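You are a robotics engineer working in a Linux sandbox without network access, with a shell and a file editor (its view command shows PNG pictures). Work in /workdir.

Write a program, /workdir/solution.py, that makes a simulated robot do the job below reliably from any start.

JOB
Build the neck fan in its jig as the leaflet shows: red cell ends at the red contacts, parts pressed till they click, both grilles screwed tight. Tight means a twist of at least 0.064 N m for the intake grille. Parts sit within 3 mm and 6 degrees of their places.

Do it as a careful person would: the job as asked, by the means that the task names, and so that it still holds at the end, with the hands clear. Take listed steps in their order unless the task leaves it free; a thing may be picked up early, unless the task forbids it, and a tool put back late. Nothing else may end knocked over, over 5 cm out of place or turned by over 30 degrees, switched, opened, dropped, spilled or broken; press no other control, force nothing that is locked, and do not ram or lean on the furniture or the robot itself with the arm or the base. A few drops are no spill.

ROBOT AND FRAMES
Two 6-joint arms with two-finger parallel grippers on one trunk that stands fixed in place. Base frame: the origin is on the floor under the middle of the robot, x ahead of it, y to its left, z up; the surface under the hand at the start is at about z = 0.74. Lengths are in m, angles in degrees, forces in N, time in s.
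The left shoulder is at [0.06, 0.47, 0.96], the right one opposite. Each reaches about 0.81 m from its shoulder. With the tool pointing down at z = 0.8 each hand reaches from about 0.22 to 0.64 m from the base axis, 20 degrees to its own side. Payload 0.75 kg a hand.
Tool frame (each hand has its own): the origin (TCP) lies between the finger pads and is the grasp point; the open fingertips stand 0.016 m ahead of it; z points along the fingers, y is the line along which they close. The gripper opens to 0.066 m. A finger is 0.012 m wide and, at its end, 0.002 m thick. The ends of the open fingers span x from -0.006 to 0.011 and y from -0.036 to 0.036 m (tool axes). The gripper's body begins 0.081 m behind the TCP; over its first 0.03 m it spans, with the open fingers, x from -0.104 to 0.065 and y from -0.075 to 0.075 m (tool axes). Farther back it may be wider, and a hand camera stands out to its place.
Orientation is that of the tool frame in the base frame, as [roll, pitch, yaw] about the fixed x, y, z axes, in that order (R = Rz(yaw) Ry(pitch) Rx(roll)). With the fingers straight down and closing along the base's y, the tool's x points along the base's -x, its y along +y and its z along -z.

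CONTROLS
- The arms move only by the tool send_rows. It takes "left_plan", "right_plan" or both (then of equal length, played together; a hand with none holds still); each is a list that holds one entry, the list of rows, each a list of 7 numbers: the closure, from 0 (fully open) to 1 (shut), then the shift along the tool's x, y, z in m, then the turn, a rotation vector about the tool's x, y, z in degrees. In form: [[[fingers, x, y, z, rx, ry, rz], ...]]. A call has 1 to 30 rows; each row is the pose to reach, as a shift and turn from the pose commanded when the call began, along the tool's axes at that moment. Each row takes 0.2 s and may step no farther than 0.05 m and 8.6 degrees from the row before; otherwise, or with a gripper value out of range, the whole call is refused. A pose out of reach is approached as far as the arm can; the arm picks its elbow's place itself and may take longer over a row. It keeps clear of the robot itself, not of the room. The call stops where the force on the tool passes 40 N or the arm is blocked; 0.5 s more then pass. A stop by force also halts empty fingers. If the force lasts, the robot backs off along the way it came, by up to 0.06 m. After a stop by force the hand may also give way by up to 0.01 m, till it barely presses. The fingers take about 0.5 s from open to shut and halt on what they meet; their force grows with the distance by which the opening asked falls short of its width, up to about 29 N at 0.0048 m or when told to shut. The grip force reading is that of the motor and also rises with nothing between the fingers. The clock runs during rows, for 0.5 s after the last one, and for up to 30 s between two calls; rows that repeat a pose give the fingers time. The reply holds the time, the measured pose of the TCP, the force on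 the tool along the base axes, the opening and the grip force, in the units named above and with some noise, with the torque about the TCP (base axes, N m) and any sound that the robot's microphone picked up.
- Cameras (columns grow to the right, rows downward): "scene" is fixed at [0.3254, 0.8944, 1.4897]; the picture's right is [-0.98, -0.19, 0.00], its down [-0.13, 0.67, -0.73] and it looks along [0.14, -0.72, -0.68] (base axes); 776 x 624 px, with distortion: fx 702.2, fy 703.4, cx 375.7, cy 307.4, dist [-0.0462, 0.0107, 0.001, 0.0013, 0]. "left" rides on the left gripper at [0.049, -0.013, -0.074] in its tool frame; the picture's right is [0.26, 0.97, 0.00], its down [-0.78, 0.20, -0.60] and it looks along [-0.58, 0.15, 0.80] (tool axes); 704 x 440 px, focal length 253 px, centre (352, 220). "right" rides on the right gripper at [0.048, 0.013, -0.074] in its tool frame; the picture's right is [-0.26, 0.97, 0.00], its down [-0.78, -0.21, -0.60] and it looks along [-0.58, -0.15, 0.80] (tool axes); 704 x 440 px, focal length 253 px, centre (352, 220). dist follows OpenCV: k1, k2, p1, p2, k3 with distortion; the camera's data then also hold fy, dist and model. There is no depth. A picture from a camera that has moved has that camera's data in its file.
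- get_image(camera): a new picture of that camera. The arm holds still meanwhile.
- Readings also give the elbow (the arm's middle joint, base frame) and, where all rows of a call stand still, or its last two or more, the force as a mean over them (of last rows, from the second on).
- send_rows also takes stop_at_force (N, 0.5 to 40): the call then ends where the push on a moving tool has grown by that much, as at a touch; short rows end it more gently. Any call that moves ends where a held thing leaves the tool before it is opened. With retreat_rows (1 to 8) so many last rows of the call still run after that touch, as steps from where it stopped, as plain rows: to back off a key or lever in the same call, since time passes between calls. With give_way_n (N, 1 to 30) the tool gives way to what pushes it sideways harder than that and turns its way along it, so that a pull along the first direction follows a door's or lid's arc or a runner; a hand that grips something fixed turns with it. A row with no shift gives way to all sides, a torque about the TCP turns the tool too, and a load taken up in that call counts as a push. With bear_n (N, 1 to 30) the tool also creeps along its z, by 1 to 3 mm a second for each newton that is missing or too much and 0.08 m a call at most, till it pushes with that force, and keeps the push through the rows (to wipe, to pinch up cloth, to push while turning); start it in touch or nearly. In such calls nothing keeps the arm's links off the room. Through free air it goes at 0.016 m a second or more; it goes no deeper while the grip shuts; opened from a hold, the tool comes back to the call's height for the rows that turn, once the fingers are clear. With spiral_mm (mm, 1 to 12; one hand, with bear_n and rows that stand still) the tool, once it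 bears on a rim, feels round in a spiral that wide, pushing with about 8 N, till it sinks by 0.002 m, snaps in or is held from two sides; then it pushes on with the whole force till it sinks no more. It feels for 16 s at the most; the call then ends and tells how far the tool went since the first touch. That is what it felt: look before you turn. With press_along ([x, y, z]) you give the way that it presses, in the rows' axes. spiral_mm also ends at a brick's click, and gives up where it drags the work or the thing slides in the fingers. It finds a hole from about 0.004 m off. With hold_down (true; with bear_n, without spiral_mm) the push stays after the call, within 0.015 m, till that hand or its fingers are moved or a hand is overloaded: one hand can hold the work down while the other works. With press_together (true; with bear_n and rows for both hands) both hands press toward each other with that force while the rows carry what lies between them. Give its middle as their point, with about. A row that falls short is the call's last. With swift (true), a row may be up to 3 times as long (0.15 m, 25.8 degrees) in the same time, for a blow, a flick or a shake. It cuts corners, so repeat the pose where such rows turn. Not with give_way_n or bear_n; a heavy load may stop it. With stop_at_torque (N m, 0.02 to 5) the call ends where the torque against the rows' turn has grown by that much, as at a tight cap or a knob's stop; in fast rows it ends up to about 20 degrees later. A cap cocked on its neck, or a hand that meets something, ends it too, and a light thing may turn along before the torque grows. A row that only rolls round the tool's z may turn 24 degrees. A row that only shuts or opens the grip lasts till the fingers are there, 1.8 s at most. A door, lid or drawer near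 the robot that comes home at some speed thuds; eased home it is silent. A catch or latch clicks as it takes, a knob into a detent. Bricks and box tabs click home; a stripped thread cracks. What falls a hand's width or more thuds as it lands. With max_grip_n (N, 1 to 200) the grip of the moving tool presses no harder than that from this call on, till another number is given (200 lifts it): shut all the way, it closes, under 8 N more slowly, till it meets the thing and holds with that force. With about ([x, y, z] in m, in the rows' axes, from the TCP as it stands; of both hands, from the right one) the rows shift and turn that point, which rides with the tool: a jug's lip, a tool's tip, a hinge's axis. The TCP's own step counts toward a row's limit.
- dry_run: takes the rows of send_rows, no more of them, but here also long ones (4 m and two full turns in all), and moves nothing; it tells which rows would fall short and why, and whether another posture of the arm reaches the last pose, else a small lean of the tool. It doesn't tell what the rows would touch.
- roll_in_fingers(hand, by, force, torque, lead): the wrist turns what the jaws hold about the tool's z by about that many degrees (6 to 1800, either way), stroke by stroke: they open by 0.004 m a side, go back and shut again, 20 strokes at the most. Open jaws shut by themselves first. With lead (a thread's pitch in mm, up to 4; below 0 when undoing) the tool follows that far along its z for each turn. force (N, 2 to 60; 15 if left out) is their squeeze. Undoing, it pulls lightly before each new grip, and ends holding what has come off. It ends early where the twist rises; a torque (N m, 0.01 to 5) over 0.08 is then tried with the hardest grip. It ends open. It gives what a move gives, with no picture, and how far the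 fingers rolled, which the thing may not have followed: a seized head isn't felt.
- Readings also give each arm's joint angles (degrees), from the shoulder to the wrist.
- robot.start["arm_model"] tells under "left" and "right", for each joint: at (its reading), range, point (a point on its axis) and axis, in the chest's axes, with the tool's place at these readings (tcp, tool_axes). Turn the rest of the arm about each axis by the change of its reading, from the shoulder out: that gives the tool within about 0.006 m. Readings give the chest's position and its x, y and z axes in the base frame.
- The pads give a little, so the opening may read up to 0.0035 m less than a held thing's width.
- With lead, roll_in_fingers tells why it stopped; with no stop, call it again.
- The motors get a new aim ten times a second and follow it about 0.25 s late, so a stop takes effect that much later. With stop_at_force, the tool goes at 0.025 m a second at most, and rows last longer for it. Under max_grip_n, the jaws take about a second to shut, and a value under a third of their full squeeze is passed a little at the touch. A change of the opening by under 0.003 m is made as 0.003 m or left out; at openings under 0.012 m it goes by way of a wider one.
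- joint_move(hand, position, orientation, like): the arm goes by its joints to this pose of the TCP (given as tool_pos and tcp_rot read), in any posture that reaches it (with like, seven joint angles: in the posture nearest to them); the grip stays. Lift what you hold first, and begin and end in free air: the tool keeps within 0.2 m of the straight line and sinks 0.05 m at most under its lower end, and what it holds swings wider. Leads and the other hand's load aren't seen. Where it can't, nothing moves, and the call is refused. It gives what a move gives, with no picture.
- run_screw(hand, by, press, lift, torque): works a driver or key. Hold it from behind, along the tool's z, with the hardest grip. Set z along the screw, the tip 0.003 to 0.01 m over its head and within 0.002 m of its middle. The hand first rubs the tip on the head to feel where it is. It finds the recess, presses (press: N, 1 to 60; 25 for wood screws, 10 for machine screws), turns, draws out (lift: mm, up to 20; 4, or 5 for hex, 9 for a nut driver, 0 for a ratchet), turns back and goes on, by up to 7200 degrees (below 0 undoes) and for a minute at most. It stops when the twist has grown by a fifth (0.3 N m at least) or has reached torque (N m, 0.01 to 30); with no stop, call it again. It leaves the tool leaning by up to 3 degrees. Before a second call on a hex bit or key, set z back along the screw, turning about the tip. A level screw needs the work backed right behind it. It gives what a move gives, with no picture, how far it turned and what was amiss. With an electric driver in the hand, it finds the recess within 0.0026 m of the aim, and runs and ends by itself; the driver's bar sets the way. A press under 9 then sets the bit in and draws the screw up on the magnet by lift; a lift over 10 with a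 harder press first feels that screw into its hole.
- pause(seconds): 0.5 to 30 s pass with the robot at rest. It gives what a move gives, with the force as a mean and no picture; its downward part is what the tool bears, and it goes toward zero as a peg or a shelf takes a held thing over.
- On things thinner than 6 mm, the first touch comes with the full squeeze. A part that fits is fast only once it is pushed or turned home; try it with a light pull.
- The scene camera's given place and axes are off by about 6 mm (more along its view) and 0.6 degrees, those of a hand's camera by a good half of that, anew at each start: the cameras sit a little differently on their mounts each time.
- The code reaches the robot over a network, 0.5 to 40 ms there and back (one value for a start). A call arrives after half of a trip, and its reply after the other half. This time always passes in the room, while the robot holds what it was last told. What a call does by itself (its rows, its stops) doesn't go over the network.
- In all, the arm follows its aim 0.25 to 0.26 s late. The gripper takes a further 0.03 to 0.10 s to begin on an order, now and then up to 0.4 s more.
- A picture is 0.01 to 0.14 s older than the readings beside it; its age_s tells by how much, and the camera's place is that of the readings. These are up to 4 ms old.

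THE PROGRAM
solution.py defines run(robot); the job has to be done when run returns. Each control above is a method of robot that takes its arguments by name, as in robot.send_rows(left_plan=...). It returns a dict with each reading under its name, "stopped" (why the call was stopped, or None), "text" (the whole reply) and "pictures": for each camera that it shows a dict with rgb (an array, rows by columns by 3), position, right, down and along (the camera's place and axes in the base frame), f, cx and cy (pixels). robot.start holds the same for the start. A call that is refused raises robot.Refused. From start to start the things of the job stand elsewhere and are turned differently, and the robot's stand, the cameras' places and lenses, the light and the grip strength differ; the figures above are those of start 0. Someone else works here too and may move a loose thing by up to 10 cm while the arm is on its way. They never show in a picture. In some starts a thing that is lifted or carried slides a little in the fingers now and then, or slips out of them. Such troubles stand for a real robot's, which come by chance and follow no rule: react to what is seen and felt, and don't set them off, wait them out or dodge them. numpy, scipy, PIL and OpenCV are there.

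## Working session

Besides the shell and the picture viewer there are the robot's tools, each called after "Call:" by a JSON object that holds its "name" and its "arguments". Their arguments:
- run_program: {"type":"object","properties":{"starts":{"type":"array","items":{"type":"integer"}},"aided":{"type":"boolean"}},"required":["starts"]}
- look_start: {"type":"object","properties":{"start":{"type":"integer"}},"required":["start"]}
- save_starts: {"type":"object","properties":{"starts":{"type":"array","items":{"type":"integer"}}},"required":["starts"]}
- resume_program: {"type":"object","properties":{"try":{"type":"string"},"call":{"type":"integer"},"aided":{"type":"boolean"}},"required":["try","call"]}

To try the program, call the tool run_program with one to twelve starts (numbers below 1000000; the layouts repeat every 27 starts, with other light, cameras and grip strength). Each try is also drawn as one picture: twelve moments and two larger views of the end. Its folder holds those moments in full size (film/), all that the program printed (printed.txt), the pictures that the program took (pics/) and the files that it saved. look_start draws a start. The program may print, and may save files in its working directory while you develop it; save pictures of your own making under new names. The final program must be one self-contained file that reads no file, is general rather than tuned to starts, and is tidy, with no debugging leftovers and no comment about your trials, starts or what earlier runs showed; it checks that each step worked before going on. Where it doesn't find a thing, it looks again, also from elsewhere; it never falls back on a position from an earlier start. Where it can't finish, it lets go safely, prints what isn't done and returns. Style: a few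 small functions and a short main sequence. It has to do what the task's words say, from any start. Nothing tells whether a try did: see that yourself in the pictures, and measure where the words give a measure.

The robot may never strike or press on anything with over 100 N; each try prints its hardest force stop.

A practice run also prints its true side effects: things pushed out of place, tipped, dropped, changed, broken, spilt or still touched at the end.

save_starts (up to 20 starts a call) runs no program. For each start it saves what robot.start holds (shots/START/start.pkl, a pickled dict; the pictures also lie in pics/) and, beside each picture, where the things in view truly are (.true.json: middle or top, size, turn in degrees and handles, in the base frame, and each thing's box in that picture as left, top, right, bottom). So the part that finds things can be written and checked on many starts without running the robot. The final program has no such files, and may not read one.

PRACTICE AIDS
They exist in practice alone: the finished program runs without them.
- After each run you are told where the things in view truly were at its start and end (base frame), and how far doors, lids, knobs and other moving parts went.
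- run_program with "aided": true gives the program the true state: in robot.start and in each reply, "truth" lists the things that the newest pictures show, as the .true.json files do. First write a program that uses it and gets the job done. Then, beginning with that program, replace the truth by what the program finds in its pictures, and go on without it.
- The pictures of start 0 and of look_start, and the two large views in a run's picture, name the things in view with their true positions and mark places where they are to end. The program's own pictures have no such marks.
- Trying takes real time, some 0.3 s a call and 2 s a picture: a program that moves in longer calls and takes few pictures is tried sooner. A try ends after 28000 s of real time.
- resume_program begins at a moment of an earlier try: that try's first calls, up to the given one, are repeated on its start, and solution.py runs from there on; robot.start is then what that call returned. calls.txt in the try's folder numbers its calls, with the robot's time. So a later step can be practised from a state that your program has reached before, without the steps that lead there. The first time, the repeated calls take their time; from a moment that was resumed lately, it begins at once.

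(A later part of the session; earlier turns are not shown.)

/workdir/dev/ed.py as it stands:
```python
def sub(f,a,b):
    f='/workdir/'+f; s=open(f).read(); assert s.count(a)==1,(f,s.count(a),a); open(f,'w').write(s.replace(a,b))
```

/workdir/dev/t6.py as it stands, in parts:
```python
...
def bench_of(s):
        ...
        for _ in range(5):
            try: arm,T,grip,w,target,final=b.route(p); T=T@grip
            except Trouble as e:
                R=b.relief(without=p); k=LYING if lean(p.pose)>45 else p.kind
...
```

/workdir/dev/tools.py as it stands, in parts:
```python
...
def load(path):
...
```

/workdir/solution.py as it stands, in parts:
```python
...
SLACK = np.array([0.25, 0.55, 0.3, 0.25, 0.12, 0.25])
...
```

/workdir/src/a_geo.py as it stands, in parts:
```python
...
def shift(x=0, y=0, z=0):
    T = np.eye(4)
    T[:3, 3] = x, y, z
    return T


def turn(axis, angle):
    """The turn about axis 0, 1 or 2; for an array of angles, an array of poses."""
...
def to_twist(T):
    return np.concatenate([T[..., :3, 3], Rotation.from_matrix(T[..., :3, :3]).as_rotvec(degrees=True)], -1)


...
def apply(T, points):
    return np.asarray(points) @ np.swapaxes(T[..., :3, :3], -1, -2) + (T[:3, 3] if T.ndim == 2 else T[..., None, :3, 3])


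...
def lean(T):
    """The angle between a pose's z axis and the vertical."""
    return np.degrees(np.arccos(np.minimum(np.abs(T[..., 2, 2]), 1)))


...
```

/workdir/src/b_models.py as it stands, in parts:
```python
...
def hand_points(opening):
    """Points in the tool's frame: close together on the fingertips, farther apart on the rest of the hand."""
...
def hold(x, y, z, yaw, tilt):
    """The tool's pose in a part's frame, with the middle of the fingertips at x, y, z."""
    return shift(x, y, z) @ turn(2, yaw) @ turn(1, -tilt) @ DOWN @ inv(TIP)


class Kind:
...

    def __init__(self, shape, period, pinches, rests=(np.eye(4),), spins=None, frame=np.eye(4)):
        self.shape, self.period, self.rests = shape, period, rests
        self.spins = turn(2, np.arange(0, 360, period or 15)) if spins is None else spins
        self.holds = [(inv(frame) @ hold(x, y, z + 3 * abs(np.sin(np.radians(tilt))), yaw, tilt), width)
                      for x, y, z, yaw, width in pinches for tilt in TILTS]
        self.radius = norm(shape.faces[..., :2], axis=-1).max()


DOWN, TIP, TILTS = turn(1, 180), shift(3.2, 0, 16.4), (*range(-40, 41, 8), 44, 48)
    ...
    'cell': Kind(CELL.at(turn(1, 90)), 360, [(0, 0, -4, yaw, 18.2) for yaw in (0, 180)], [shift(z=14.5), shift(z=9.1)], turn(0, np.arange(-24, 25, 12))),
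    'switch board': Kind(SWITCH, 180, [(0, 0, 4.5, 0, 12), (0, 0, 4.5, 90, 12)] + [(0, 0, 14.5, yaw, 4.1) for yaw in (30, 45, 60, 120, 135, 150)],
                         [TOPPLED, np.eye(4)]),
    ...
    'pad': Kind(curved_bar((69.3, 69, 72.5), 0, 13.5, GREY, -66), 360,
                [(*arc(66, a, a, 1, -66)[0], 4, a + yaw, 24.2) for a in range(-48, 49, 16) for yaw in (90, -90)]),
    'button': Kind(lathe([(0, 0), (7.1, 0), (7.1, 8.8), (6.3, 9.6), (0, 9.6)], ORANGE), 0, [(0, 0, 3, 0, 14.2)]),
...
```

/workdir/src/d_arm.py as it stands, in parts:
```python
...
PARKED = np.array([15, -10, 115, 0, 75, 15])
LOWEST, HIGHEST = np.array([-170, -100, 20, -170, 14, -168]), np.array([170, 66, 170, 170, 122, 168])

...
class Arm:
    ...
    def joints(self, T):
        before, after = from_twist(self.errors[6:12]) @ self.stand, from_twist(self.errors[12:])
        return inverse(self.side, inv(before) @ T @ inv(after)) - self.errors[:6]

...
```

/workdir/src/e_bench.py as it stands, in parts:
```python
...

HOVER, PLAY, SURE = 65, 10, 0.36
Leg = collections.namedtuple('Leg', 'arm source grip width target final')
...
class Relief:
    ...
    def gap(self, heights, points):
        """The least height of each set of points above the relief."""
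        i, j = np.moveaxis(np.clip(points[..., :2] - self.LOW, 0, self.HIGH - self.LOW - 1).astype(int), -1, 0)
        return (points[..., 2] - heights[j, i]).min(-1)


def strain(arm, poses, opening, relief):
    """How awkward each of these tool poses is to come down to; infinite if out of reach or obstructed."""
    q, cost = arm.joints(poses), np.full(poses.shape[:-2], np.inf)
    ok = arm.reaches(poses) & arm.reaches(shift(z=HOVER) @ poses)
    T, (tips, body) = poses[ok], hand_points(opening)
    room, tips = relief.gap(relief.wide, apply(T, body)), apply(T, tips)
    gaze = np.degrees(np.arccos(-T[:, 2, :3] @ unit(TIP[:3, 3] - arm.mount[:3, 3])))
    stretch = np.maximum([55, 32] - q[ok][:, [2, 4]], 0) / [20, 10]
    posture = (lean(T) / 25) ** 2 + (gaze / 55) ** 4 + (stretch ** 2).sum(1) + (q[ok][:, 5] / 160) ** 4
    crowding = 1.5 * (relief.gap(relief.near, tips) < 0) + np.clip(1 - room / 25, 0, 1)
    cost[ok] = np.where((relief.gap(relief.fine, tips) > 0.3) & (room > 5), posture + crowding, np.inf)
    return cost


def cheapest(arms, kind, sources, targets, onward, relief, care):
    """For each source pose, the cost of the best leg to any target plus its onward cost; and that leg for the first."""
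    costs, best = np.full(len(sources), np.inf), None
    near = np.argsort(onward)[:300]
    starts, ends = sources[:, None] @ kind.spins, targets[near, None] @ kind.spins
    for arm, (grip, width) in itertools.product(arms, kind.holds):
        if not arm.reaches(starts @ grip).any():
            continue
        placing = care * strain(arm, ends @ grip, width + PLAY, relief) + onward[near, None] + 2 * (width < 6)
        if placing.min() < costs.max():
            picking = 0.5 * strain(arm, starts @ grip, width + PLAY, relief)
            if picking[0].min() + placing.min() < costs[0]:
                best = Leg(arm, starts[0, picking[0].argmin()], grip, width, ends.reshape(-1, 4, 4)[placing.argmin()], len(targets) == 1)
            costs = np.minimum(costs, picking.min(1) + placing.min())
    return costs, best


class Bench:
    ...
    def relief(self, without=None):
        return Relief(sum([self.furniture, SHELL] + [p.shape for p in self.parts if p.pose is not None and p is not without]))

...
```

```bash
cd /workdir/dev; cat > t9.py <<'E'
from t6 import *
b,o=bench_of(11)
for k in (5,6,9,13):
    for j,p in enumerate(b.parts):
        if j<k: p.pose=p.goal
    p=b.parts[k]; R=b.relief(without=p); print(p.name)
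    for a in b.arms:
        for g,w in p.kind.holds:
            for T in p.goal@p.kind.spins@g:
                q=a.joints(T); qh=a.joints(shift(z=HOVER)@T)
                if q[2]>12 and qh[2]>12:
                    tips,body=hand_points(w+PLAY)
                    print(' ',a.side,w,round(lean(T)),q.round(),qh.round(),'tips %.1f body %.1f'%(R.gap(R.fine,apply(T,tips)),R.gap(R.wide,apply(T,body))))
E
python t9.py
```

```text
cell
  left 18.2 33 [41. 67. 40.  1. 40. 46.] [41. 61. 38.  1. 47. 46.] tips -1.1 body 15.2
  left 18.2 39 [ 43.  63.  50. -13.  29.  60.] [ 43.  56.  50. -11.  36.  57.] tips -2.8 body 10.2
  left 18.2 34 [ 46.  71.  31. -20.  49.  59.] [ 46.  65.  30. -18.  56.  56.] tips 1.2 body 16.1
  left 18.2 46 [ 46.  61.  56. -38.  23.  84.] [ 46.  54.  57. -31.  28.  76.] tips -4.7 body 1.5
  left 18.2 41 [ 48.  67.  43. -35.  40.  73.] [ 48.  60.  43. -31.  45.  68.] tips -0.0 body 5.5
  left 18.2 49 [ 47.  61.  58. -53.  23.  99.] [ 47.  54.  59. -43.  27.  89.] tips -5.7 body -4.9
  left 18.2 45 [ 49.  66.  46. -44.  37.  82.] [ 49.  59.  47. -39.  42.  76.] tips -1.1 body -1.4
  left 18.2 44 [ 51.  77.  23. -41.  56.  67.] [ 51.  70.  25. -38.  60.  63.] tips 3.6 body 1.6
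  left 18.2 52 [ 48.  62.  59. -67.  24. 113.] [ 48.  54.  61. -56.  26. 101.] tips -5.8 body -11.4
  left 18.2 49 [ 50.  66.  49. -54.  36.  92.] [ 50.  59.  50. -48.  40.  85.] tips -2.2 body -8.4
  left 18.2 48 [ 52.  74.  31. -48.  52.  75.] [ 52.  67.  34. -45.  55.  70.] tips 2.5 body -5.5
  left 18.2 46 [ 46.  61.  57. -40.  23. -93.] [  46.   54.   58.  -32.   28. -102.] tips -5.3 body 0.5
  left 18.2 41 [  48.   66.   44.  -36.   39. -105.] [  48.   60.   45.  -32.   44. -110.] tips -0.6 body 2.0
  left 18.2 39 [  44.   62.   51.  -14.   28. -119.] [  44.   56.   52.  -12.   34. -122.] tips -3.3 body 8.5
  left 18.2 34 [  46.   70.   34.  -21.   47. -120.] [  46.   64.   33.  -19.   54. -123.] tips 1.3 body 14.3
  left 18.2 33 [  42.   66.   42.    1.   39. -134.] [  42.   60.   41.    1.   46. -134.] tips -1.4 body 13.9
  left 18.2 29 [  40.   74.   24.    9.   55. -140.] [  40.   70.   19.    8.   64. -139.] tips -0.8 body 26.6
  right 18.2 33 [42. 69. 35.  1. 43. 47.] [42. 63. 34.  1. 50. 47.] tips -1.1 body 15.2
  right 18.2 34 [ 46.  75.  23. -19.  53.  57.] [ 46.  70.  20. -18.  60.  55.] tips 1.2 body 16.1
  right 18.2 39 [ 44.  64.  47. -13.  31.  60.] [ 44.  58.  47. -11.  37.  58.] tips -2.8 body 10.2
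  right 18.2 41 [ 48.  69.  38. -34.  42.  72.] [ 48.  63.  39. -31.  47.  67.] tips -0.0 body 5.5
  right 18.2 46 [ 46.  63.  53. -36.  25.  83.] [ 46.  56.  54. -30.  30.  76.] tips -4.7 body 1.5
  right 18.2 45 [ 49.  68.  42. -43.  39.  81.] [ 49.  61.  43. -38.  44.  75.] tips -1.1 body -1.4
  right 18.2 49 [ 47.  63.  55. -50.  24.  97.] [ 47.  55.  57. -42.  28.  87.] tips -5.7 body -4.9
  right 18.2 48 [ 52.  78.  22. -46.  55.  71.] [ 52.  70.  26. -44.  58.  68.] tips 2.5 body -5.5
  right 18.2 49 [ 50.  68.  45. -52.  38.  90.] [ 50.  60.  47. -47.  41.  83.] tips -2.2 body -8.4
  right 18.2 52 [ 48.  63.  57. -64.  25. 111.] [ 48.  56.  59. -54.  28.  99.] tips -5.8 body -11.4
  right 18.2 41 [  49.   69.   40.  -35.   41. -106.] [  49.   62.   41.  -32.   46. -111.] tips -0.6 body 2.0
  right 18.2 46 [ 47.  63.  54. -38.  24. -95.] [  47.   56.   55.  -31.   29. -103.] tips -5.3 body 0.5
  right 18.2 34 [  47.   73.   28.  -20.   50. -121.] [  47.   67.   27.  -18.   57. -124.] tips 1.3 body 14.3
  right 18.2 39 [  44.   64.   48.  -14.   30. -119.] [  44.   57.   48.  -12.   36. -121.] tips -3.3 body 8.5
  right 18.2 33 [  42.   68.   38.    0.   41. -133.] [  42.   62.   37.    0.   48. -133.] tips -1.4 body 13.9
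switch board
  left 4.1 48 [ 33.  74.  29.  33.  37. -46.] [ 33.  67.  30.  30.  42. -41.] tips 5.8 body 19.5
  left 4.1 40 [ 37.  75.  23.   7.  42. 169.] [ 37.  70.  21.   6.  49. 170.] tips 5.9 body 10.9
  left 4.1 44 [ 37.  72.  31.  10.  34. -14.] [ 37.  66.  31.   8.  40. -12.] tips 5.5 body 26.8
  left 4.1 48 [ 37.  68.  40.  14.  24. -18.] [ 37.  62.  41.  12.  30. -15.] tips 4.6 body 19.9
  left 4.1 40 [  41.   76.   21.  -10.   44. -164.] [  41.   71.   18.   -9.   51. -166.] tips 5.9 body 10.9
  left 4.1 44 [ 41.  72.  30. -13.  35.  19.] [ 41.  66.  30. -12.  41.  17.] tips 5.8 body 15.5
  left 4.1 48 [ 41.  69.  39. -19.  26.  25.] [ 41.  62.  40. -16.  32.  21.] tips 4.6 body 8.4
  right 4.1 44 [ 42.  76.  22. -13.  39.  19.] [ 42.  70.  22. -11.  45.  16.] tips 5.8 body 15.5
  right 4.1 48 [ 42.  71.  35. -19.  28.  25.] [ 42.  64.  36. -16.  34.  21.] tips 4.6 body 8.4
  right 4.1 44 [ 38.  75.  25.   8.  37. -12.] [ 38.  69.  25.   7.  43. -10.] tips 5.5 body 26.8
  right 4.1 48 [ 38.  70.  36.  12.  26. -16.] [ 38.  64.  37.  10.  32. -13.] tips 4.6 body 23.4
  right 4.1 48 [ 34.  77.  22.  30.  40. -42.] [ 34.  70.  23.  28.  45. -38.] tips 5.8 body 30.2
button cover
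  left 56.36666666666667 32 [ 51.  74.  22. -27.  64.  58.] [ 51.  71.  16. -25.  73.  54.] tips 6.1 body 17.4
  left 56.36666666666667 40 [ 52.  68.  39. -39.  54.  71.] [ 52.  62.  39. -37.  59.  66.] tips 5.8 body 11.2
  left 56.36666666666667 44 [ 53.  66.  44. -46.  51.  78.] [ 53.  60.  44. -43.  55.  72.] tips 5.7 body 7.9
  left 56.36666666666667 48 [ 54.  66.  47. -53.  49.  84.] [ 54.  59.  48. -50.  52.  78.] tips 5.6 body 14.5
  left 56.36666666666667 40 [  53.   67.   41.  -40.   53. -108.] [  53.   61.   41.  -37.   58. -112.] tips 5.9 body 9.1
  left 56.36666666666667 32 [  51.   72.   28.  -28.   62. -120.] [  51.   67.   25.  -26.   69. -124.] tips 6.1 body 15.6
  left 53.03333333333334 40 [ 51.  74.  26. -36.  58.  65.] [ 51.  68.  26. -34.  63.  60.] tips 5.8 body 11.2
  left 53.03333333333334 44 [ 52.  71.  34. -43.  53.  72.] [ 52.  65.  34. -40.  58.  67.] tips 5.7 body 7.9
  left 53.03333333333334 48 [ 53.  70.  39. -50.  50.  79.] [ 53.  63.  40. -47.  54.  73.] tips 5.6 body 4.5
  left 53.03333333333334 40 [  51.   72.   30.  -37.   56. -113.] [  51.   66.   30.  -35.   61. -118.] tips 5.9 body 9.1
  left 48.86666666666667 48 [ 51.  78.  21. -45.  55.  69.] [ 51.  71.  24. -43.  58.  65.] tips 5.6 body 1.1
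  right 56.36666666666667 40 [ 53.  70.  33. -38.  56.  69.] [ 53.  64.  33. -36.  61.  65.] tips 5.8 body 11.2
  right 56.36666666666667 44 [ 54.  69.  39. -45.  53.  76.] [ 54.  62.  39. -42.  57.  71.] tips 5.7 body 7.9
  right 56.36666666666667 48 [ 55.  68.  43. -52.  50.  83.] [ 55.  61.  44. -48.  54.  77.] tips 5.6 body 14.5
  right 56.36666666666667 40 [  53.   69.   36.  -39.   55. -109.] [  53.   63.   36.  -37.   60. -114.] tips 5.9 body 9.1
  right 53.03333333333334 44 [ 52.  75.  27. -41.  56.  69.] [ 52.  68.  27. -39.  61.  65.] tips 5.7 body 7.9
  right 53.03333333333334 48 [ 53.  72.  33. -49.  52.  76.] [ 53.  65.  35. -46.  56.  72.] tips 5.6 body 4.5
  right 53.03333333333334 40 [  52.   77.   20.  -36.   60. -116.] [  52.   71.   20.  -34.   66. -120.] tips 5.9 body 9.1
button
  left 14.2 40 [ 37.  74.  24.   7.  43. 169.] [ 37.  70.  19.   6.  51. 170.] tips 3.0 body 6.4
  left 14.2 40 [  41.   75.   21.  -10.   44. -164.] [  41.   72.   16.   -9.   53. -166.] tips 3.0 body 6.4
  left 14.2 44 [ 37.  70.  32.   9.  34. -13.] [ 37.  65.  30.   8.  41. -12.] tips 2.8 body 20.7
  left 14.2 44 [ 41.  71.  31. -13.  36.  19.] [ 41.  66.  29. -11.  42.  16.] tips 2.8 body 11.0
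  left 14.2 48 [ 33.  73.  29.  33.  38. -46.] [ 33.  67.  29.  29.  43. -41.] tips 2.7 body 13.6
  left 14.2 48 [ 37.  67.  41.  14.  25. -18.] [ 37.  61.  41.  11.  31. -15.] tips 2.7 body 13.6
  left 14.2 48 [ 41.  68.  40. -19.  26.  25.] [ 41.  61.  40. -16.  33.  21.] tips 2.7 body 3.9
  left 14.2 48 [ 45.  75.  24. -34.  42.  48.] [ 45.  69.  24. -30.  47.  43.] tips 2.7 body 3.9
  right 14.2 44 [ 42.  75.  23. -13.  39.  18.] [ 42.  70.  20. -11.  47.  16.] tips 2.8 body 11.0
  right 14.2 44 [ 38.  73.  26.   8.  37. -12.] [ 38.  68.  24.   7.  45. -10.] tips 2.8 body 29.0
  right 14.2 48 [ 42.  70.  35. -18.  29.  24.] [ 42.  64.  35. -15.  35.  21.] tips 2.7 body 3.9
  right 14.2 48 [ 38.  69.  37.  12.  27. -15.] [ 38.  63.  37.  10.  33. -13.] tips 2.7 body 23.5
  right 14.2 48 [ 34.  76.  23.  30.  40. -42.] [ 34.  70.  23.  27.  46. -38.] tips 2.7 body 27.0
```

```bash
cd /workdir; python -c "
import pickle
st=pickle.load(open('shots/11/start.pkl','rb'))
m=st['arm_model']['left']
for k,v in m.items(): print(k,v)
print([k for k in st])
"; grep -n "dry_run" -r dev/*.py | head
```

```text
at [63.56, 37.43, 0.0, 36.41, 0.01, 107.44, 63.22]
range [[-175.0, 175.0], [-104.0, 70.0], [0.0, 0.0], [2.0, 178.0], [-175.0, 175.0], [-105.0, 126.0], [-175.0, 175.0]]
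point [[0.06, 0.47, -0.0481], [0.06, 0.47, 0.0], [0.06, 0.47, 0.0], [0.1623, 0.2644, 0.202], [0.2478, 0.0924, 0.2577], [0.2906, 0.0064, 0.2855], [0.2895, 0.0085, 0.1808]]
axis [[0.0, 0.0, -1.0], [0.8954, 0.4453, 0.0], [0.0, 0.0, 0.0], [0.8954, 0.4453, 0.0], [-0.4277, 0.86, -0.2784], [0.8954, 0.4453, -0.0002], [0.0101, -0.0199, 0.9998]]
slides [False, False, False, False, False, False, False]
tcp [0.2886, 0.0104, 0.0859]
tool_axes [[-0.9999, 0.0051, 0.0094], [0.0053, 0.9998, 0.0198], [-0.0093, 0.0199, -0.9998]]
['stopped', 'text', 't', 'left_tool_pos', 'left_tcp_rot', 'left_force', 'left_moment', 'left_gripper_width', 'left_finger_force', 'left_joint angles', 'left_elbow', 'right_tool_pos', 'right_tcp_rot', 'right_force', 'right_moment', 'right_gripper_width', 'right_finger_force', 'right_joint angles', 'right_elbow', 'chest position', 'chest axes', 'pictures', 'arm_model']
```

```bash
cd /workdir/dev; python - <<'E'
from ed import *
sub('src/b_models.py',"44, 48)","44, 48, 52)")
sub('src/b_models.py','''    """The tool's pose in a part's frame, with the middle of the fingertips at x, y, z."""
    return shift(x, y, z) @ turn(2, yaw) @ turn(1, -tilt) @ DOWN @ inv(TIP)''',
'''    """The tool's pose in a part's frame, with the fingertips at x, y, z: their middle, or their lower end if tilted."""
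    return shift(x, y, z + abs(tilt) / 60) @ turn(2, yaw) @ turn(1, -tilt) @ DOWN @ inv(TIP @ shift(np.clip(tilt / 8, -4, 4)))''')
sub('src/b_models.py','''        self.holds = [(inv(frame) @ hold(x, y, z + 3 * abs(np.sin(np.radians(tilt))), yaw, tilt), width)
                      for x, y, z, yaw, width in pinches for tilt in TILTS]''',
'''        self.holds = [(inv(frame) @ hold(*place, tilt), width) for *place, width in pinches for tilt in TILTS]''')
sub('src/b_models.py',"(0, 0, 14.5, yaw, 4.1)","(0, 0, 13.5, yaw, 4.1)")
sub('src/b_models.py',"spins=None, frame=np.eye(4)):\n        self.shape, self.period, self.rests = shape, period, rests","spins=None, skews=(), frame=np.eye(4)):\n        self.shape, self.period, self.rests, self.skews = shape, period, rests, np.array(skews)")
sub('src/b_models.py',"for yaw in (90, -90)]),","for yaw in (90, -90)], skews=(-24, -12, 12, 24)),")
sub('src/d_arm.py',"[170, 66, 170,","[170, 69, 170,")
sub('src/e_bench.py',"stretch = np.maximum([55, 32] - q[ok][:, [2, 4]], 0) / [20, 10]","stretch = np.maximum((q[ok][:, [1, 2, 4]] - [60, 55, 32]) / [4, -20, -10], 0)")
sub('src/e_bench.py',"HOVER, PLAY, SURE = 65, 10, 0.36","HOVER, PLAY, SLACK, SURE = 65, 10, 7, 0.36")
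sub('src/e_bench.py','''    starts, ends = sources[:, None] @ kind.spins, targets[near, None] @ kind.spins
    for arm, (grip, width) in itertools.product(arms, kind.holds):
''','''    ends, awry = targets[near, None] @ kind.spins, np.r_[[0] * len(kind.spins), 3 + np.abs(kind.skews) / 6]
    for arm, (grip, width) in itertools.product(arms, kind.holds):
        pinch = shift(*(grip @ TIP)[:3, 3])
        starts = sources[:, None] @ np.r_[kind.spins, pinch @ turn(2, kind.skews) @ inv(pinch)]
''')
sub('src/e_bench.py',"strain(arm, ends @ grip, width + PLAY, relief)","strain(arm, ends @ grip, width + SLACK, relief)")
sub('src/e_bench.py',"picking = 0.5 * strain(arm, starts @ grip, width + PLAY, relief)","picking = 0.5 * strain(arm, starts @ grip, width + PLAY, relief) + awry")
sub('dev/t6.py',"T=T@grip\n","sk=round(to_twist(inv(p.pose)@T)[5]) if p.name=='pad' else 0; T=T@grip; txt+=f'k{sk}' if sk else ''\n")
E
(python t6.py 0 11 1 3 4 5 6 7 8 9 10 12 13 > /tmp/a.txt &  python t6.py 22 2 14 15 16 17 18 19 20 21 23 24 25 26 > /tmp/b.txt; wait); cat /tmp/a.txt /tmp/b.txt
```

```text
Still running in the background as job /tmp/bash_jobs.1000/c18f1702e5c2 (pid 5246).
```

```bash
cd /workdir; grep -h "^==\|touch\|spiral\|  bear" runs/01[2-9]*/printed.txt runs/02[0-6]*/printed.txt | cut -c1-130 | tail -90
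```

```text
[ 0.19 -0.66  0.47] [-0.2 -0.3  9.8] t: 93.1 | the right tool went since the first touch: [-0.0003, -0.0011, -0.0003] ['stopped', 
== motor right False 0.13 0.0 [-125.    0.    0.]
== motor left True 0.0 0.0 [ 0.  66.  11.3]
  bear 6 [ 1.62 -1.72  8.47] [-4.4  4.6 11.3] t: 164.4
  spiral [ 1.92 -1.09 -1.43] [-1.2  0.5  5.3] t: 177.1 | the left tool went since the first touch: [-0.0001, 0.001, -0.0097] | sto
  bear 10 [ 2.06 -1.2  -1.43] [-3.3  2.8 12.9] t: 179.2
  bear 14 [ 2.06 -1.2  -1.53] [-4.9  5.  15.9] t: 181.3
  bear 18 [ 2.19 -1.3  -1.53] [-6.1  7.3 19.4] t: 183.5
  bear 23 [ 2.19 -1.3  -1.63] [-8.2  8.4 23.4] t: 185.6
  bear 29 [ 2.33 -1.41 -1.63] [-10.3  11.   28.7] t: 187.7
== motor right False 0.13 0.0 [-125.    0.    0.]
== motor left True 0.0 0.0 [ 0.  66.  11.3]
  bear 6 [ 0.2   0.06 12.13] [0.1 0.5 6.6] t: 157.4
  spiral [ 1.02 -0.29  1.26] [ 0.2 -1.9  3. ] t: 166.1 | the left tool went since the first touch: [0.0006, -0.0001, -0.0109] | st
  bear 10 [ 2.2  -1.56  0.95] [-3.   2.9 11.1] t: 168.2
  bear 14 [ 2.24 -1.67  0.65] [-4.3  4.7 14.5] t: 170.3
  bear 18 [ 2.98 -2.25 -4.14] [-7.1  6.9 21.5] t: 172.4 | heard: snap
== motor right True 0.05 0.0 [  0.  -66.   11.3]
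  bear 6 [1.95 2.6  9.14] [-3.4 -5.   8.5] t: 236.4
  spiral [0.71 0.36 0.85] [-3.9 -6.1  1.3] t: 243.6 | the right tool went since the first touch: [-0.0011, -0.0023, -0.0084] | sto
  bear 10 [1.59 1.75 0.07] [ -7.9 -12.3  12.2] t: 245.7
  bear 14 [ 1.8   1.45 -1.33] [ -8.5 -12.   14. ] t: 247.8 | heard: snap
== impeller right False 0.09 0.0 [-125.    0.    0.]
== impeller left True 0.0 0.0 [ 0.  66.  12.5]
  bear 6 [ 1.71 -1.24  7.08] [-0.3 -0.6  1.2] t: 358.9
  spiral [ 1.85 -1.55 -0.89] [-0.3 -0.3  9.8] t: 376.4 | the left tool went since the first touch: [0.0003, -0.0004, -0.0005]
  bear 10 [ 1.94 -1.58 -1.02] [-1.   1.9 12.4] t: 378.5
  bear 14 [ 1.97 -1.75 -1.2 ] [-3.7  3.4 14.9] t: 380.6
  bear 18 [ 1.98 -1.64 -2.1 ] [-4.4  5.1 18.7] t: 382.7 | heard: snap
== impeller right True 0.08 0.0 [  0.  -66.   12.5]
  bear 6 [0.29 0.14 1.96] [-0.4  0.8  4.4] t: 437.6
  bear 10 [ 0.64  0.34 -0.25] [-3.5 -3.7 11.9] t: 439.8
  bear 14 [ 0.56  0.41 -1.24] [-0.3  0.3 15.8] t: 441.9 | heard: snap
== cell left True 0.53 0.0 [67.9 66.  20.7]
  bear 6 [-0.19 -0.35  5.52] [-3.7  5.2  9.8] t: 503.2
  spiral [ 0.1  -0.54  1.04] [-0.1  0.1  3.7] t: 507.4 | the left tool went since the first touch: [0.0003, -0.0001, -0.0046] | he
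== cell left True 0.07 12.0 [ 67.9 -66.   20.7]
  bear 6 [ 6.86 -5.53 12.57] [-0.8  1.   3.1] t: 568.5
  spiral [ 13.51 -12.58   5.1 ] [ 6.9 -9.   5.9] t: 585.6 | the left tool went since the first touch: [0.0064, -0.006, -0.0067]
  bear 10 [ 13.65 -12.69   5.1 ] [ 1.7 -2.4 11.4] t: 587.7
  bear 14 [ 13.79 -12.89   5.01] [-0.7  0.8 16.1] t: 589.8
  bear 18 [ 13.85 -12.99   4.9 ] [-2.6  3.1 18.8] t: 591.9
  bear 23 [ 15.45 -14.2    0.42] [-8.1  9.  20.4] t: 594.0
  bear 29 [ 16.96 -16.25  -3.5 ] [-11.6  13.9  29.3] t: 596.1
== cell left True 0.07 12.0 [ 67.9 -66.   20.7]
  touch [ 0.15 -0.67  4.45] [-4.2  5.   8.6] t: 577.3
  spiral [ 0.04 -0.89 -0.42] [-1.8  1.8  0.1] t: 581.1 | the left tool went since the first touch: [-0.0001, -0.0001, -0.0051] | h
== switch board right False 0.05 0.0 [  37.36 -200.     10.02]
== switch board right False 0.31 0.0 [  37.36 -200.     10.02]
== switch board right False 0.05 0.0 [  83.74 -391.26   10.02]
== switch board right False 40.32 38.0 [  25.  -200.     5.5]
== switch board right False 0.05 0.0 [  83.74 -391.26   10.02]
== switch board right False 39.35 38.0 [  25.  -200.     5.5]
== switch board right True 24.0 24.0 [118.8 -66.   16.1]
== switch board right False 0.05 0.0 [  83.74 -391.26   10.02]
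== switch board right False 39.61 38.0 [  25.  -200.     5.5]
== switch board right True 24.0 24.0 [118.8 -66.   16.1]
  touch [1.59 1.18 0.53] [-0.5 -0.1  8.5] t: 778.6
  bear 10 [1.7  1.3  0.46] [-4.4 -6.1 13.3] t: 780.7
  bear 14 [1.99 1.25 0.11] [-9.5 -9.9 15.1] t: 782.8
  bear 18 [ 1.69  0.97 -0.79] [-16.2 -16.3  17.7] t: 784.9 | heard: snap
== charge board left True 0.29 0.0 [118.8  66.   16.1]
  touch [ 1.83 -0.5   3.21] [ 0.  -0.9  7.8] t: 853.3
  spiral [ 1.81  0.28 -0.28] [ 4.1 -4.1  9.6] t: 870.1 | the left tool went since the first touch: [-0.0007, 0.0009, -0.0032]
  bear 10 [ 1.87  0.25 -0.27] [ 2.8 -1.8 11.7] t: 872.2
  bear 14 [ 1.97  0.15 -0.47] [-0.5 -0.2 16.1] t: 874.3
  bear 18 [ 2.34  0.02 -1.36] [-2.9  1.4 18.6] t: 876.4 | heard: snap
== socket cover left True 0.05 0.0 [ 0.  66.  16.9]
  touch [ 0.91 -0.91  1.44] [-0.7  0.7  7.1] t: 947.5
  bear 10 [ 1.32 -1.01  0.74] [-4.8  4.3 11.6] t: 949.6
  bear 14 [ 1.52 -1.    0.44] [-8.   4.9 15.1] t: 951.8
  bear 18 [ 1.76 -1.05  0.08] [-7.3  5.3 18. ] t: 953.9
  bear 23 [ 2.54 -1.39 -2.36] [-7.5  6.6 23.2] t: 956.0 | heard: snap
== button cover left True 7.99 8.0 [  0.  -66.   16.9]
  touch [ 0.64 -1.46  2.14] [-2.8  3.2  7.4] t: 1022.9
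  bear 10 [ 1.25 -1.86  1.96] [-2.8  3.8 12. ] t: 1025.0
  bear 14 [ 1.5  -2.48  1.2 ] [-7.8 10.5 15.6] t: 1027.1 | heard: snap
```

```bash
cat /tmp/a.txt /tmp/b.txt | sed 's/([0-2]\.[0-9])//g; s/moto://g; s/impe://g' | cut -c1-330
```

```text
0 [419.5 170. ] 65s R0/0>L8/8 R0/0>L8/8 L0/0 L16/16 cell:L8/8 cell:L0/0 swit:L0/0>R44/34>L8/8 char:R8/8>L0/0 sock:L0/0 butt:L0/0 gril:R32/32>L0/0 gril:R16/16>L0/0 pad:k-24R40/40>R0/0>L8/8 butt:L8/8
11 [519.5  70. ] 50s R8/8>L8/8 R24/24 R8/8>L0/0 R24/24 cell:L8/14 cell:L41/41(10.0) swit:R44/34>sL52/52(21.1) char:R0/0>L32/32(3.1) sock:L8/8 butt:L40/40(8.9) gril:R24/24>L0/0 gril:R24/24 pad:k-24R52/52>R0/0>L0/0>L40/40(8.6) butt:R0/0>L48/48(17.8)
1 [419.5  20. ] 33s L8/8 R8/8 R8/8>L0/0 R0/0 cell:L0/0 cell:L8/8>R8/8 swit:FAIL[pick inf place 1.5 at [  2. 140. 103.]] char:L16/16 sock:L0/0 butt:L0/0>R8/8 gril:R0/0>L0/0 gril:R0/0 pad:R32/32(4.9) butt:R24/24
3 [469.5  20. ] 61s R0/0>L8/8 R8/8 R0/0>L0/0 R8/8 cell:L8/14 cell:L0/12>R16/20 swit:L0/0>R44/34>sR32/32(5.2) char:R0/0>L32/32 sock:L8/8 butt:L0/0>R16/16 gril:R0/0>L0/0 gril:R8/8 pad:R8/8>L8/8>L40/40(7.1) butt:R32/32(3.4)
4 [419.5  20. ] 59s L8/8 R8/8 R0/0>L0/0 R0/0 cell:L0/0 cell:L0/0>R8/8 swit:R0/0>R44/34>sR16/16(3.9) char:R8/8>L16/16 sock:L0/0 butt:L0/0>R8/8 gril:R0/0>L0/0 gril:R0/0 pad:R32/32>L0/0>L24/24 butt:R24/24
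5 [420.5 170. ] 35s L8/8 R32/32(3.4) L0/0 L0/0 cell:L0/0 cell:L0/0 swit:L44/34>L16/16 char:L0/0 sock:L0/0 butt:L0/0 gril:R40/40>L0/0 gril:L8/8 pad:R24/24>L8/8 butt:L8/8
6 [420.5 120. ] 40s L8/8 R32/32(4.3) L0/0 R16/16 cell:L0/0 cell:L8/8 swit:R0/0>R44/34>sL16/16(3.5) char:R0/0>L0/0 sock:L0/0 butt:L0/0 gril:R16/16>L0/0 gril:R16/16 pad:R8/8>L8/8 butt:R0/0>L16/16
7 [369.5 170. ] 44s L8/8 R8/8>L8/8 R8/8>L8/8 R8/8>L8/8 cell:L8/8 cell:L8/8 swit:L8/8>L44/34>L0/0 char:L0/0 sock:L0/0 butt:L0/0 gril:L16/16 gril:L0/0 pad:R0/0>L0/0 butt:L8/8
8 missing charge board
8 [319.5 120. ] 37s R16/16>L8/8 R8/8 L0/0 R8/8 cell:L8/8 cell:L8/8 swit:L8/8>L44/34>L0/0 sock:L0/0 butt:L0/0 gril:L16/16 gril:R8/8 pad:R0/0>L0/0 butt:R24/24
9 [470.5  70. ] 33s L8/8 R16/16 R0/0>L0/0 R16/16 cell:L8/8 cell:L33/27(4.7) swit:R44/34>sR40/40(7.5) char:L16/16 sock:L0/0 butt:L0/0>L32/32(3.1) gril:R8/8>L0/0 gril:R16/16 pad:R32/32>L32/32(4.1) butt:R40/40(5.8)
10 [470.5  70. ] 42s L32/32(5.1) R16/16 L0/0 R16/16 cell:L8/8 cell:L27/27(4.3) swit:R44/34>sR40/40(7.5) char:L16/16 sock:L0/0 butt:L24/24(3.7) gril:R8/8>L0/0 gril:R16/16 pad:R8/8>L0/0>L32/32(3.5) butt:R40/40(5.8)
12 [419.5  20. ] 58s L8/8 R8/8 R0/0>L0/0 R0/0 cell:L0/0 cell:L0/0>R8/8 swit:R44/34>sR16/16(3.9) char:L16/16 sock:L0/0 butt:L0/0>R8/8 gril:R0/0>L0/0 gril:R0/0 pad:R16/16>L0/0>L24/24 butt:R24/24
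13 [370.5 120. ] 38s L8/8 R8/8 R8/8>L8/8 R8/8 cell:L8/8 cell:L12/0 swit:L44/34>L8/8 char:L0/0 sock:L0/0 butt:L0/0 gril:R8/8>L8/8 gril:R8/8 pad:R8/8>L8/8 butt:R0/0>L8/8
22 [519.5 120. ] 47s L8/8 L24/24 R44/44>L0/0 R40/40(4.8) cell:L8/8 cell:L24/27(4.3) swit:R44/34>sL40/40(8.5) char:L24/24 sock:L0/0 butt:L24/24(3.5) gril:R24/24>L8/8 gril:R0/0>L16/16 pad:R40/40>R0/0>L32/32(5.2) butt:L40/40(7.4)
2 [370.5  70. ] 34s R8/8>L8/8 R8/8 R8/8>L8/8 R0/0 cell:L0/0 cell:L14/8 swit:R8/8>R44/34>L24/24(3.3) char:L0/0 sock:L0/0 butt:L0/0 gril:R8/8>L8/8 gril:R0/0 pad:R8/8>L8/8 butt:L16/16
14 [469.5  70. ] 53s L8/8 L16/16 R0/0>L0/0 R16/16 cell:L8/8 cell:L27/27(4.2) swit:L0/0>R44/34>sR40/40(7.4) char:L16/16 sock:L0/0 butt:L32/32(3.4) gril:R32/32>L0/0 gril:R16/16 pad:R16/16>L0/0>L32/32(3.5) butt:R40/40(5.6)
15 [419.5  20. ] 41s L8/8 R16/16 L0/0 R0/0 cell:L0/0 cell:L0/0>R8/8 swit:L0/0>R44/34>sR16/16(3.9) char:R0/0>L16/16 sock:L0/0 butt:L8/8>R8/8 gril:R0/0>L0/0 gril:R0/0 pad:R32/32(4.9) butt:R24/24
16 [370.5  70. ] 52s L8/8 R8/8 L24/24 R0/0 cell:L8/8 cell:L14/8 swit:R8/8>R44/34>L24/24(3.3) char:R16/16>L8/8 sock:L0/0 butt:L8/8 gril:R8/8>L8/8 gril:R0/0 pad:R8/8>L0/0>L8/8 butt:L16/16
17 [370.5  70. ] 62s L8/8 R8/8 R8/8>L8/8 R8/8 cell:L8/8 cell:L8/8 swit:R0/0>R44/34>L24/24(3.3) char:R8/8>L8/8 sock:L0/0 butt:L8/8 gril:R8/8>L8/8 gril:R0/0 pad:R32/32>R0/0>L8/8 butt:R32/32(3.2)
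18 [369.5  70. ] 36s R8/8>L8/8 R16/16 L8/8 R0/0 cell:L0/0 cell:L8/8 swit:L8/8>L44/34>L24/24(3.3) char:L8/8 sock:L0/0 butt:L8/8 gril:R8/8>L8/8 gril:R0/0 pad:R8/8>L8/8 butt:R24/24
19 [369.5  20. ] 19s R8/8>L8/8 R8/8 R16/16 R8/8 cell:L0/0 cell:L8/8>R12/0 swit:L44/34>R8/8 char:L0/0 sock:L0/0 butt:L16/16(3.4) gril:R16/16 gril:R0/0 pad:R24/24 butt:R8/8
20 [419.5  20. ] 45s L16/16 R8/8 R8/8>L0/0 R0/0 cell:L0/0 cell:L0/0>R8/8 swit:L0/0>R44/34>sR16/16(3.9) char:L16/16 sock:L0/0 butt:L0/0>R8/8 gril:R0/0>L0/0 gril:R0/0 pad:R40/40(6.1) butt:R32/32(4.7)
21 [469.5  70. ] 30s L8/8 R16/16 R0/0>L24/24 R16/16 cell:L8/8 cell:L27/27(4.2) swit:L44/34>sL40/40(7.5) char:L16/16 sock:L0/0 butt:L32/32(3.1) gril:R16/16>L0/0 gril:R16/16 pad:R32/32>L32/32(4.1) butt:R40/40(5.6)
23 [420.5 170. ] 37s L8/8 L8/8 L8/8 R0/0>L0/0 cell:L0/0 cell:L0/0 swit:R44/34>L8/8 char:L0/0 sock:L0/0 butt:L0/0 gril:L16/16 gril:R32/32>L0/0 pad:k-24R40/40>L8/8 butt:L8/8
24 [419.5 120. ] 39s L16/16 R16/16 L0/0 R16/16 cell:L0/0 cell:L8/8 swit:L8/8>R44/34>sL16/16(3.4) char:L0/0 sock:L0/0 butt:L0/0 gril:R16/16>L0/0 gril:R16/16 pad:R40/40>L16/16 butt:R0/0>L16/16
25 [419.5 -80. ] 16s R8/8 R8/8 R8/8 R0/0 cell:L20/20(3.0) cell:R14/8 swit:L44/34>R0/0 char:R0/0>R32/32(4.4) sock:L24/24 butt:L0/0>R0/0 gril:R8/8 gril:R0/0 pad:R16/16 butt:L0/0>R0/0
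26 [420.5  70. ] 56s L8/8 R8/8 R0/0>L8/8 R8/8 cell:L0/0 cell:L0/24 swit:L0/0>L44/34>sL24/24(5.2) char:L8/8 sock:L8/8 butt:L16/16 gril:R0/0>L0/0 gril:R8/8 pad:R8/8>L0/0>L16/16 butt:R32/32(3.2)
```

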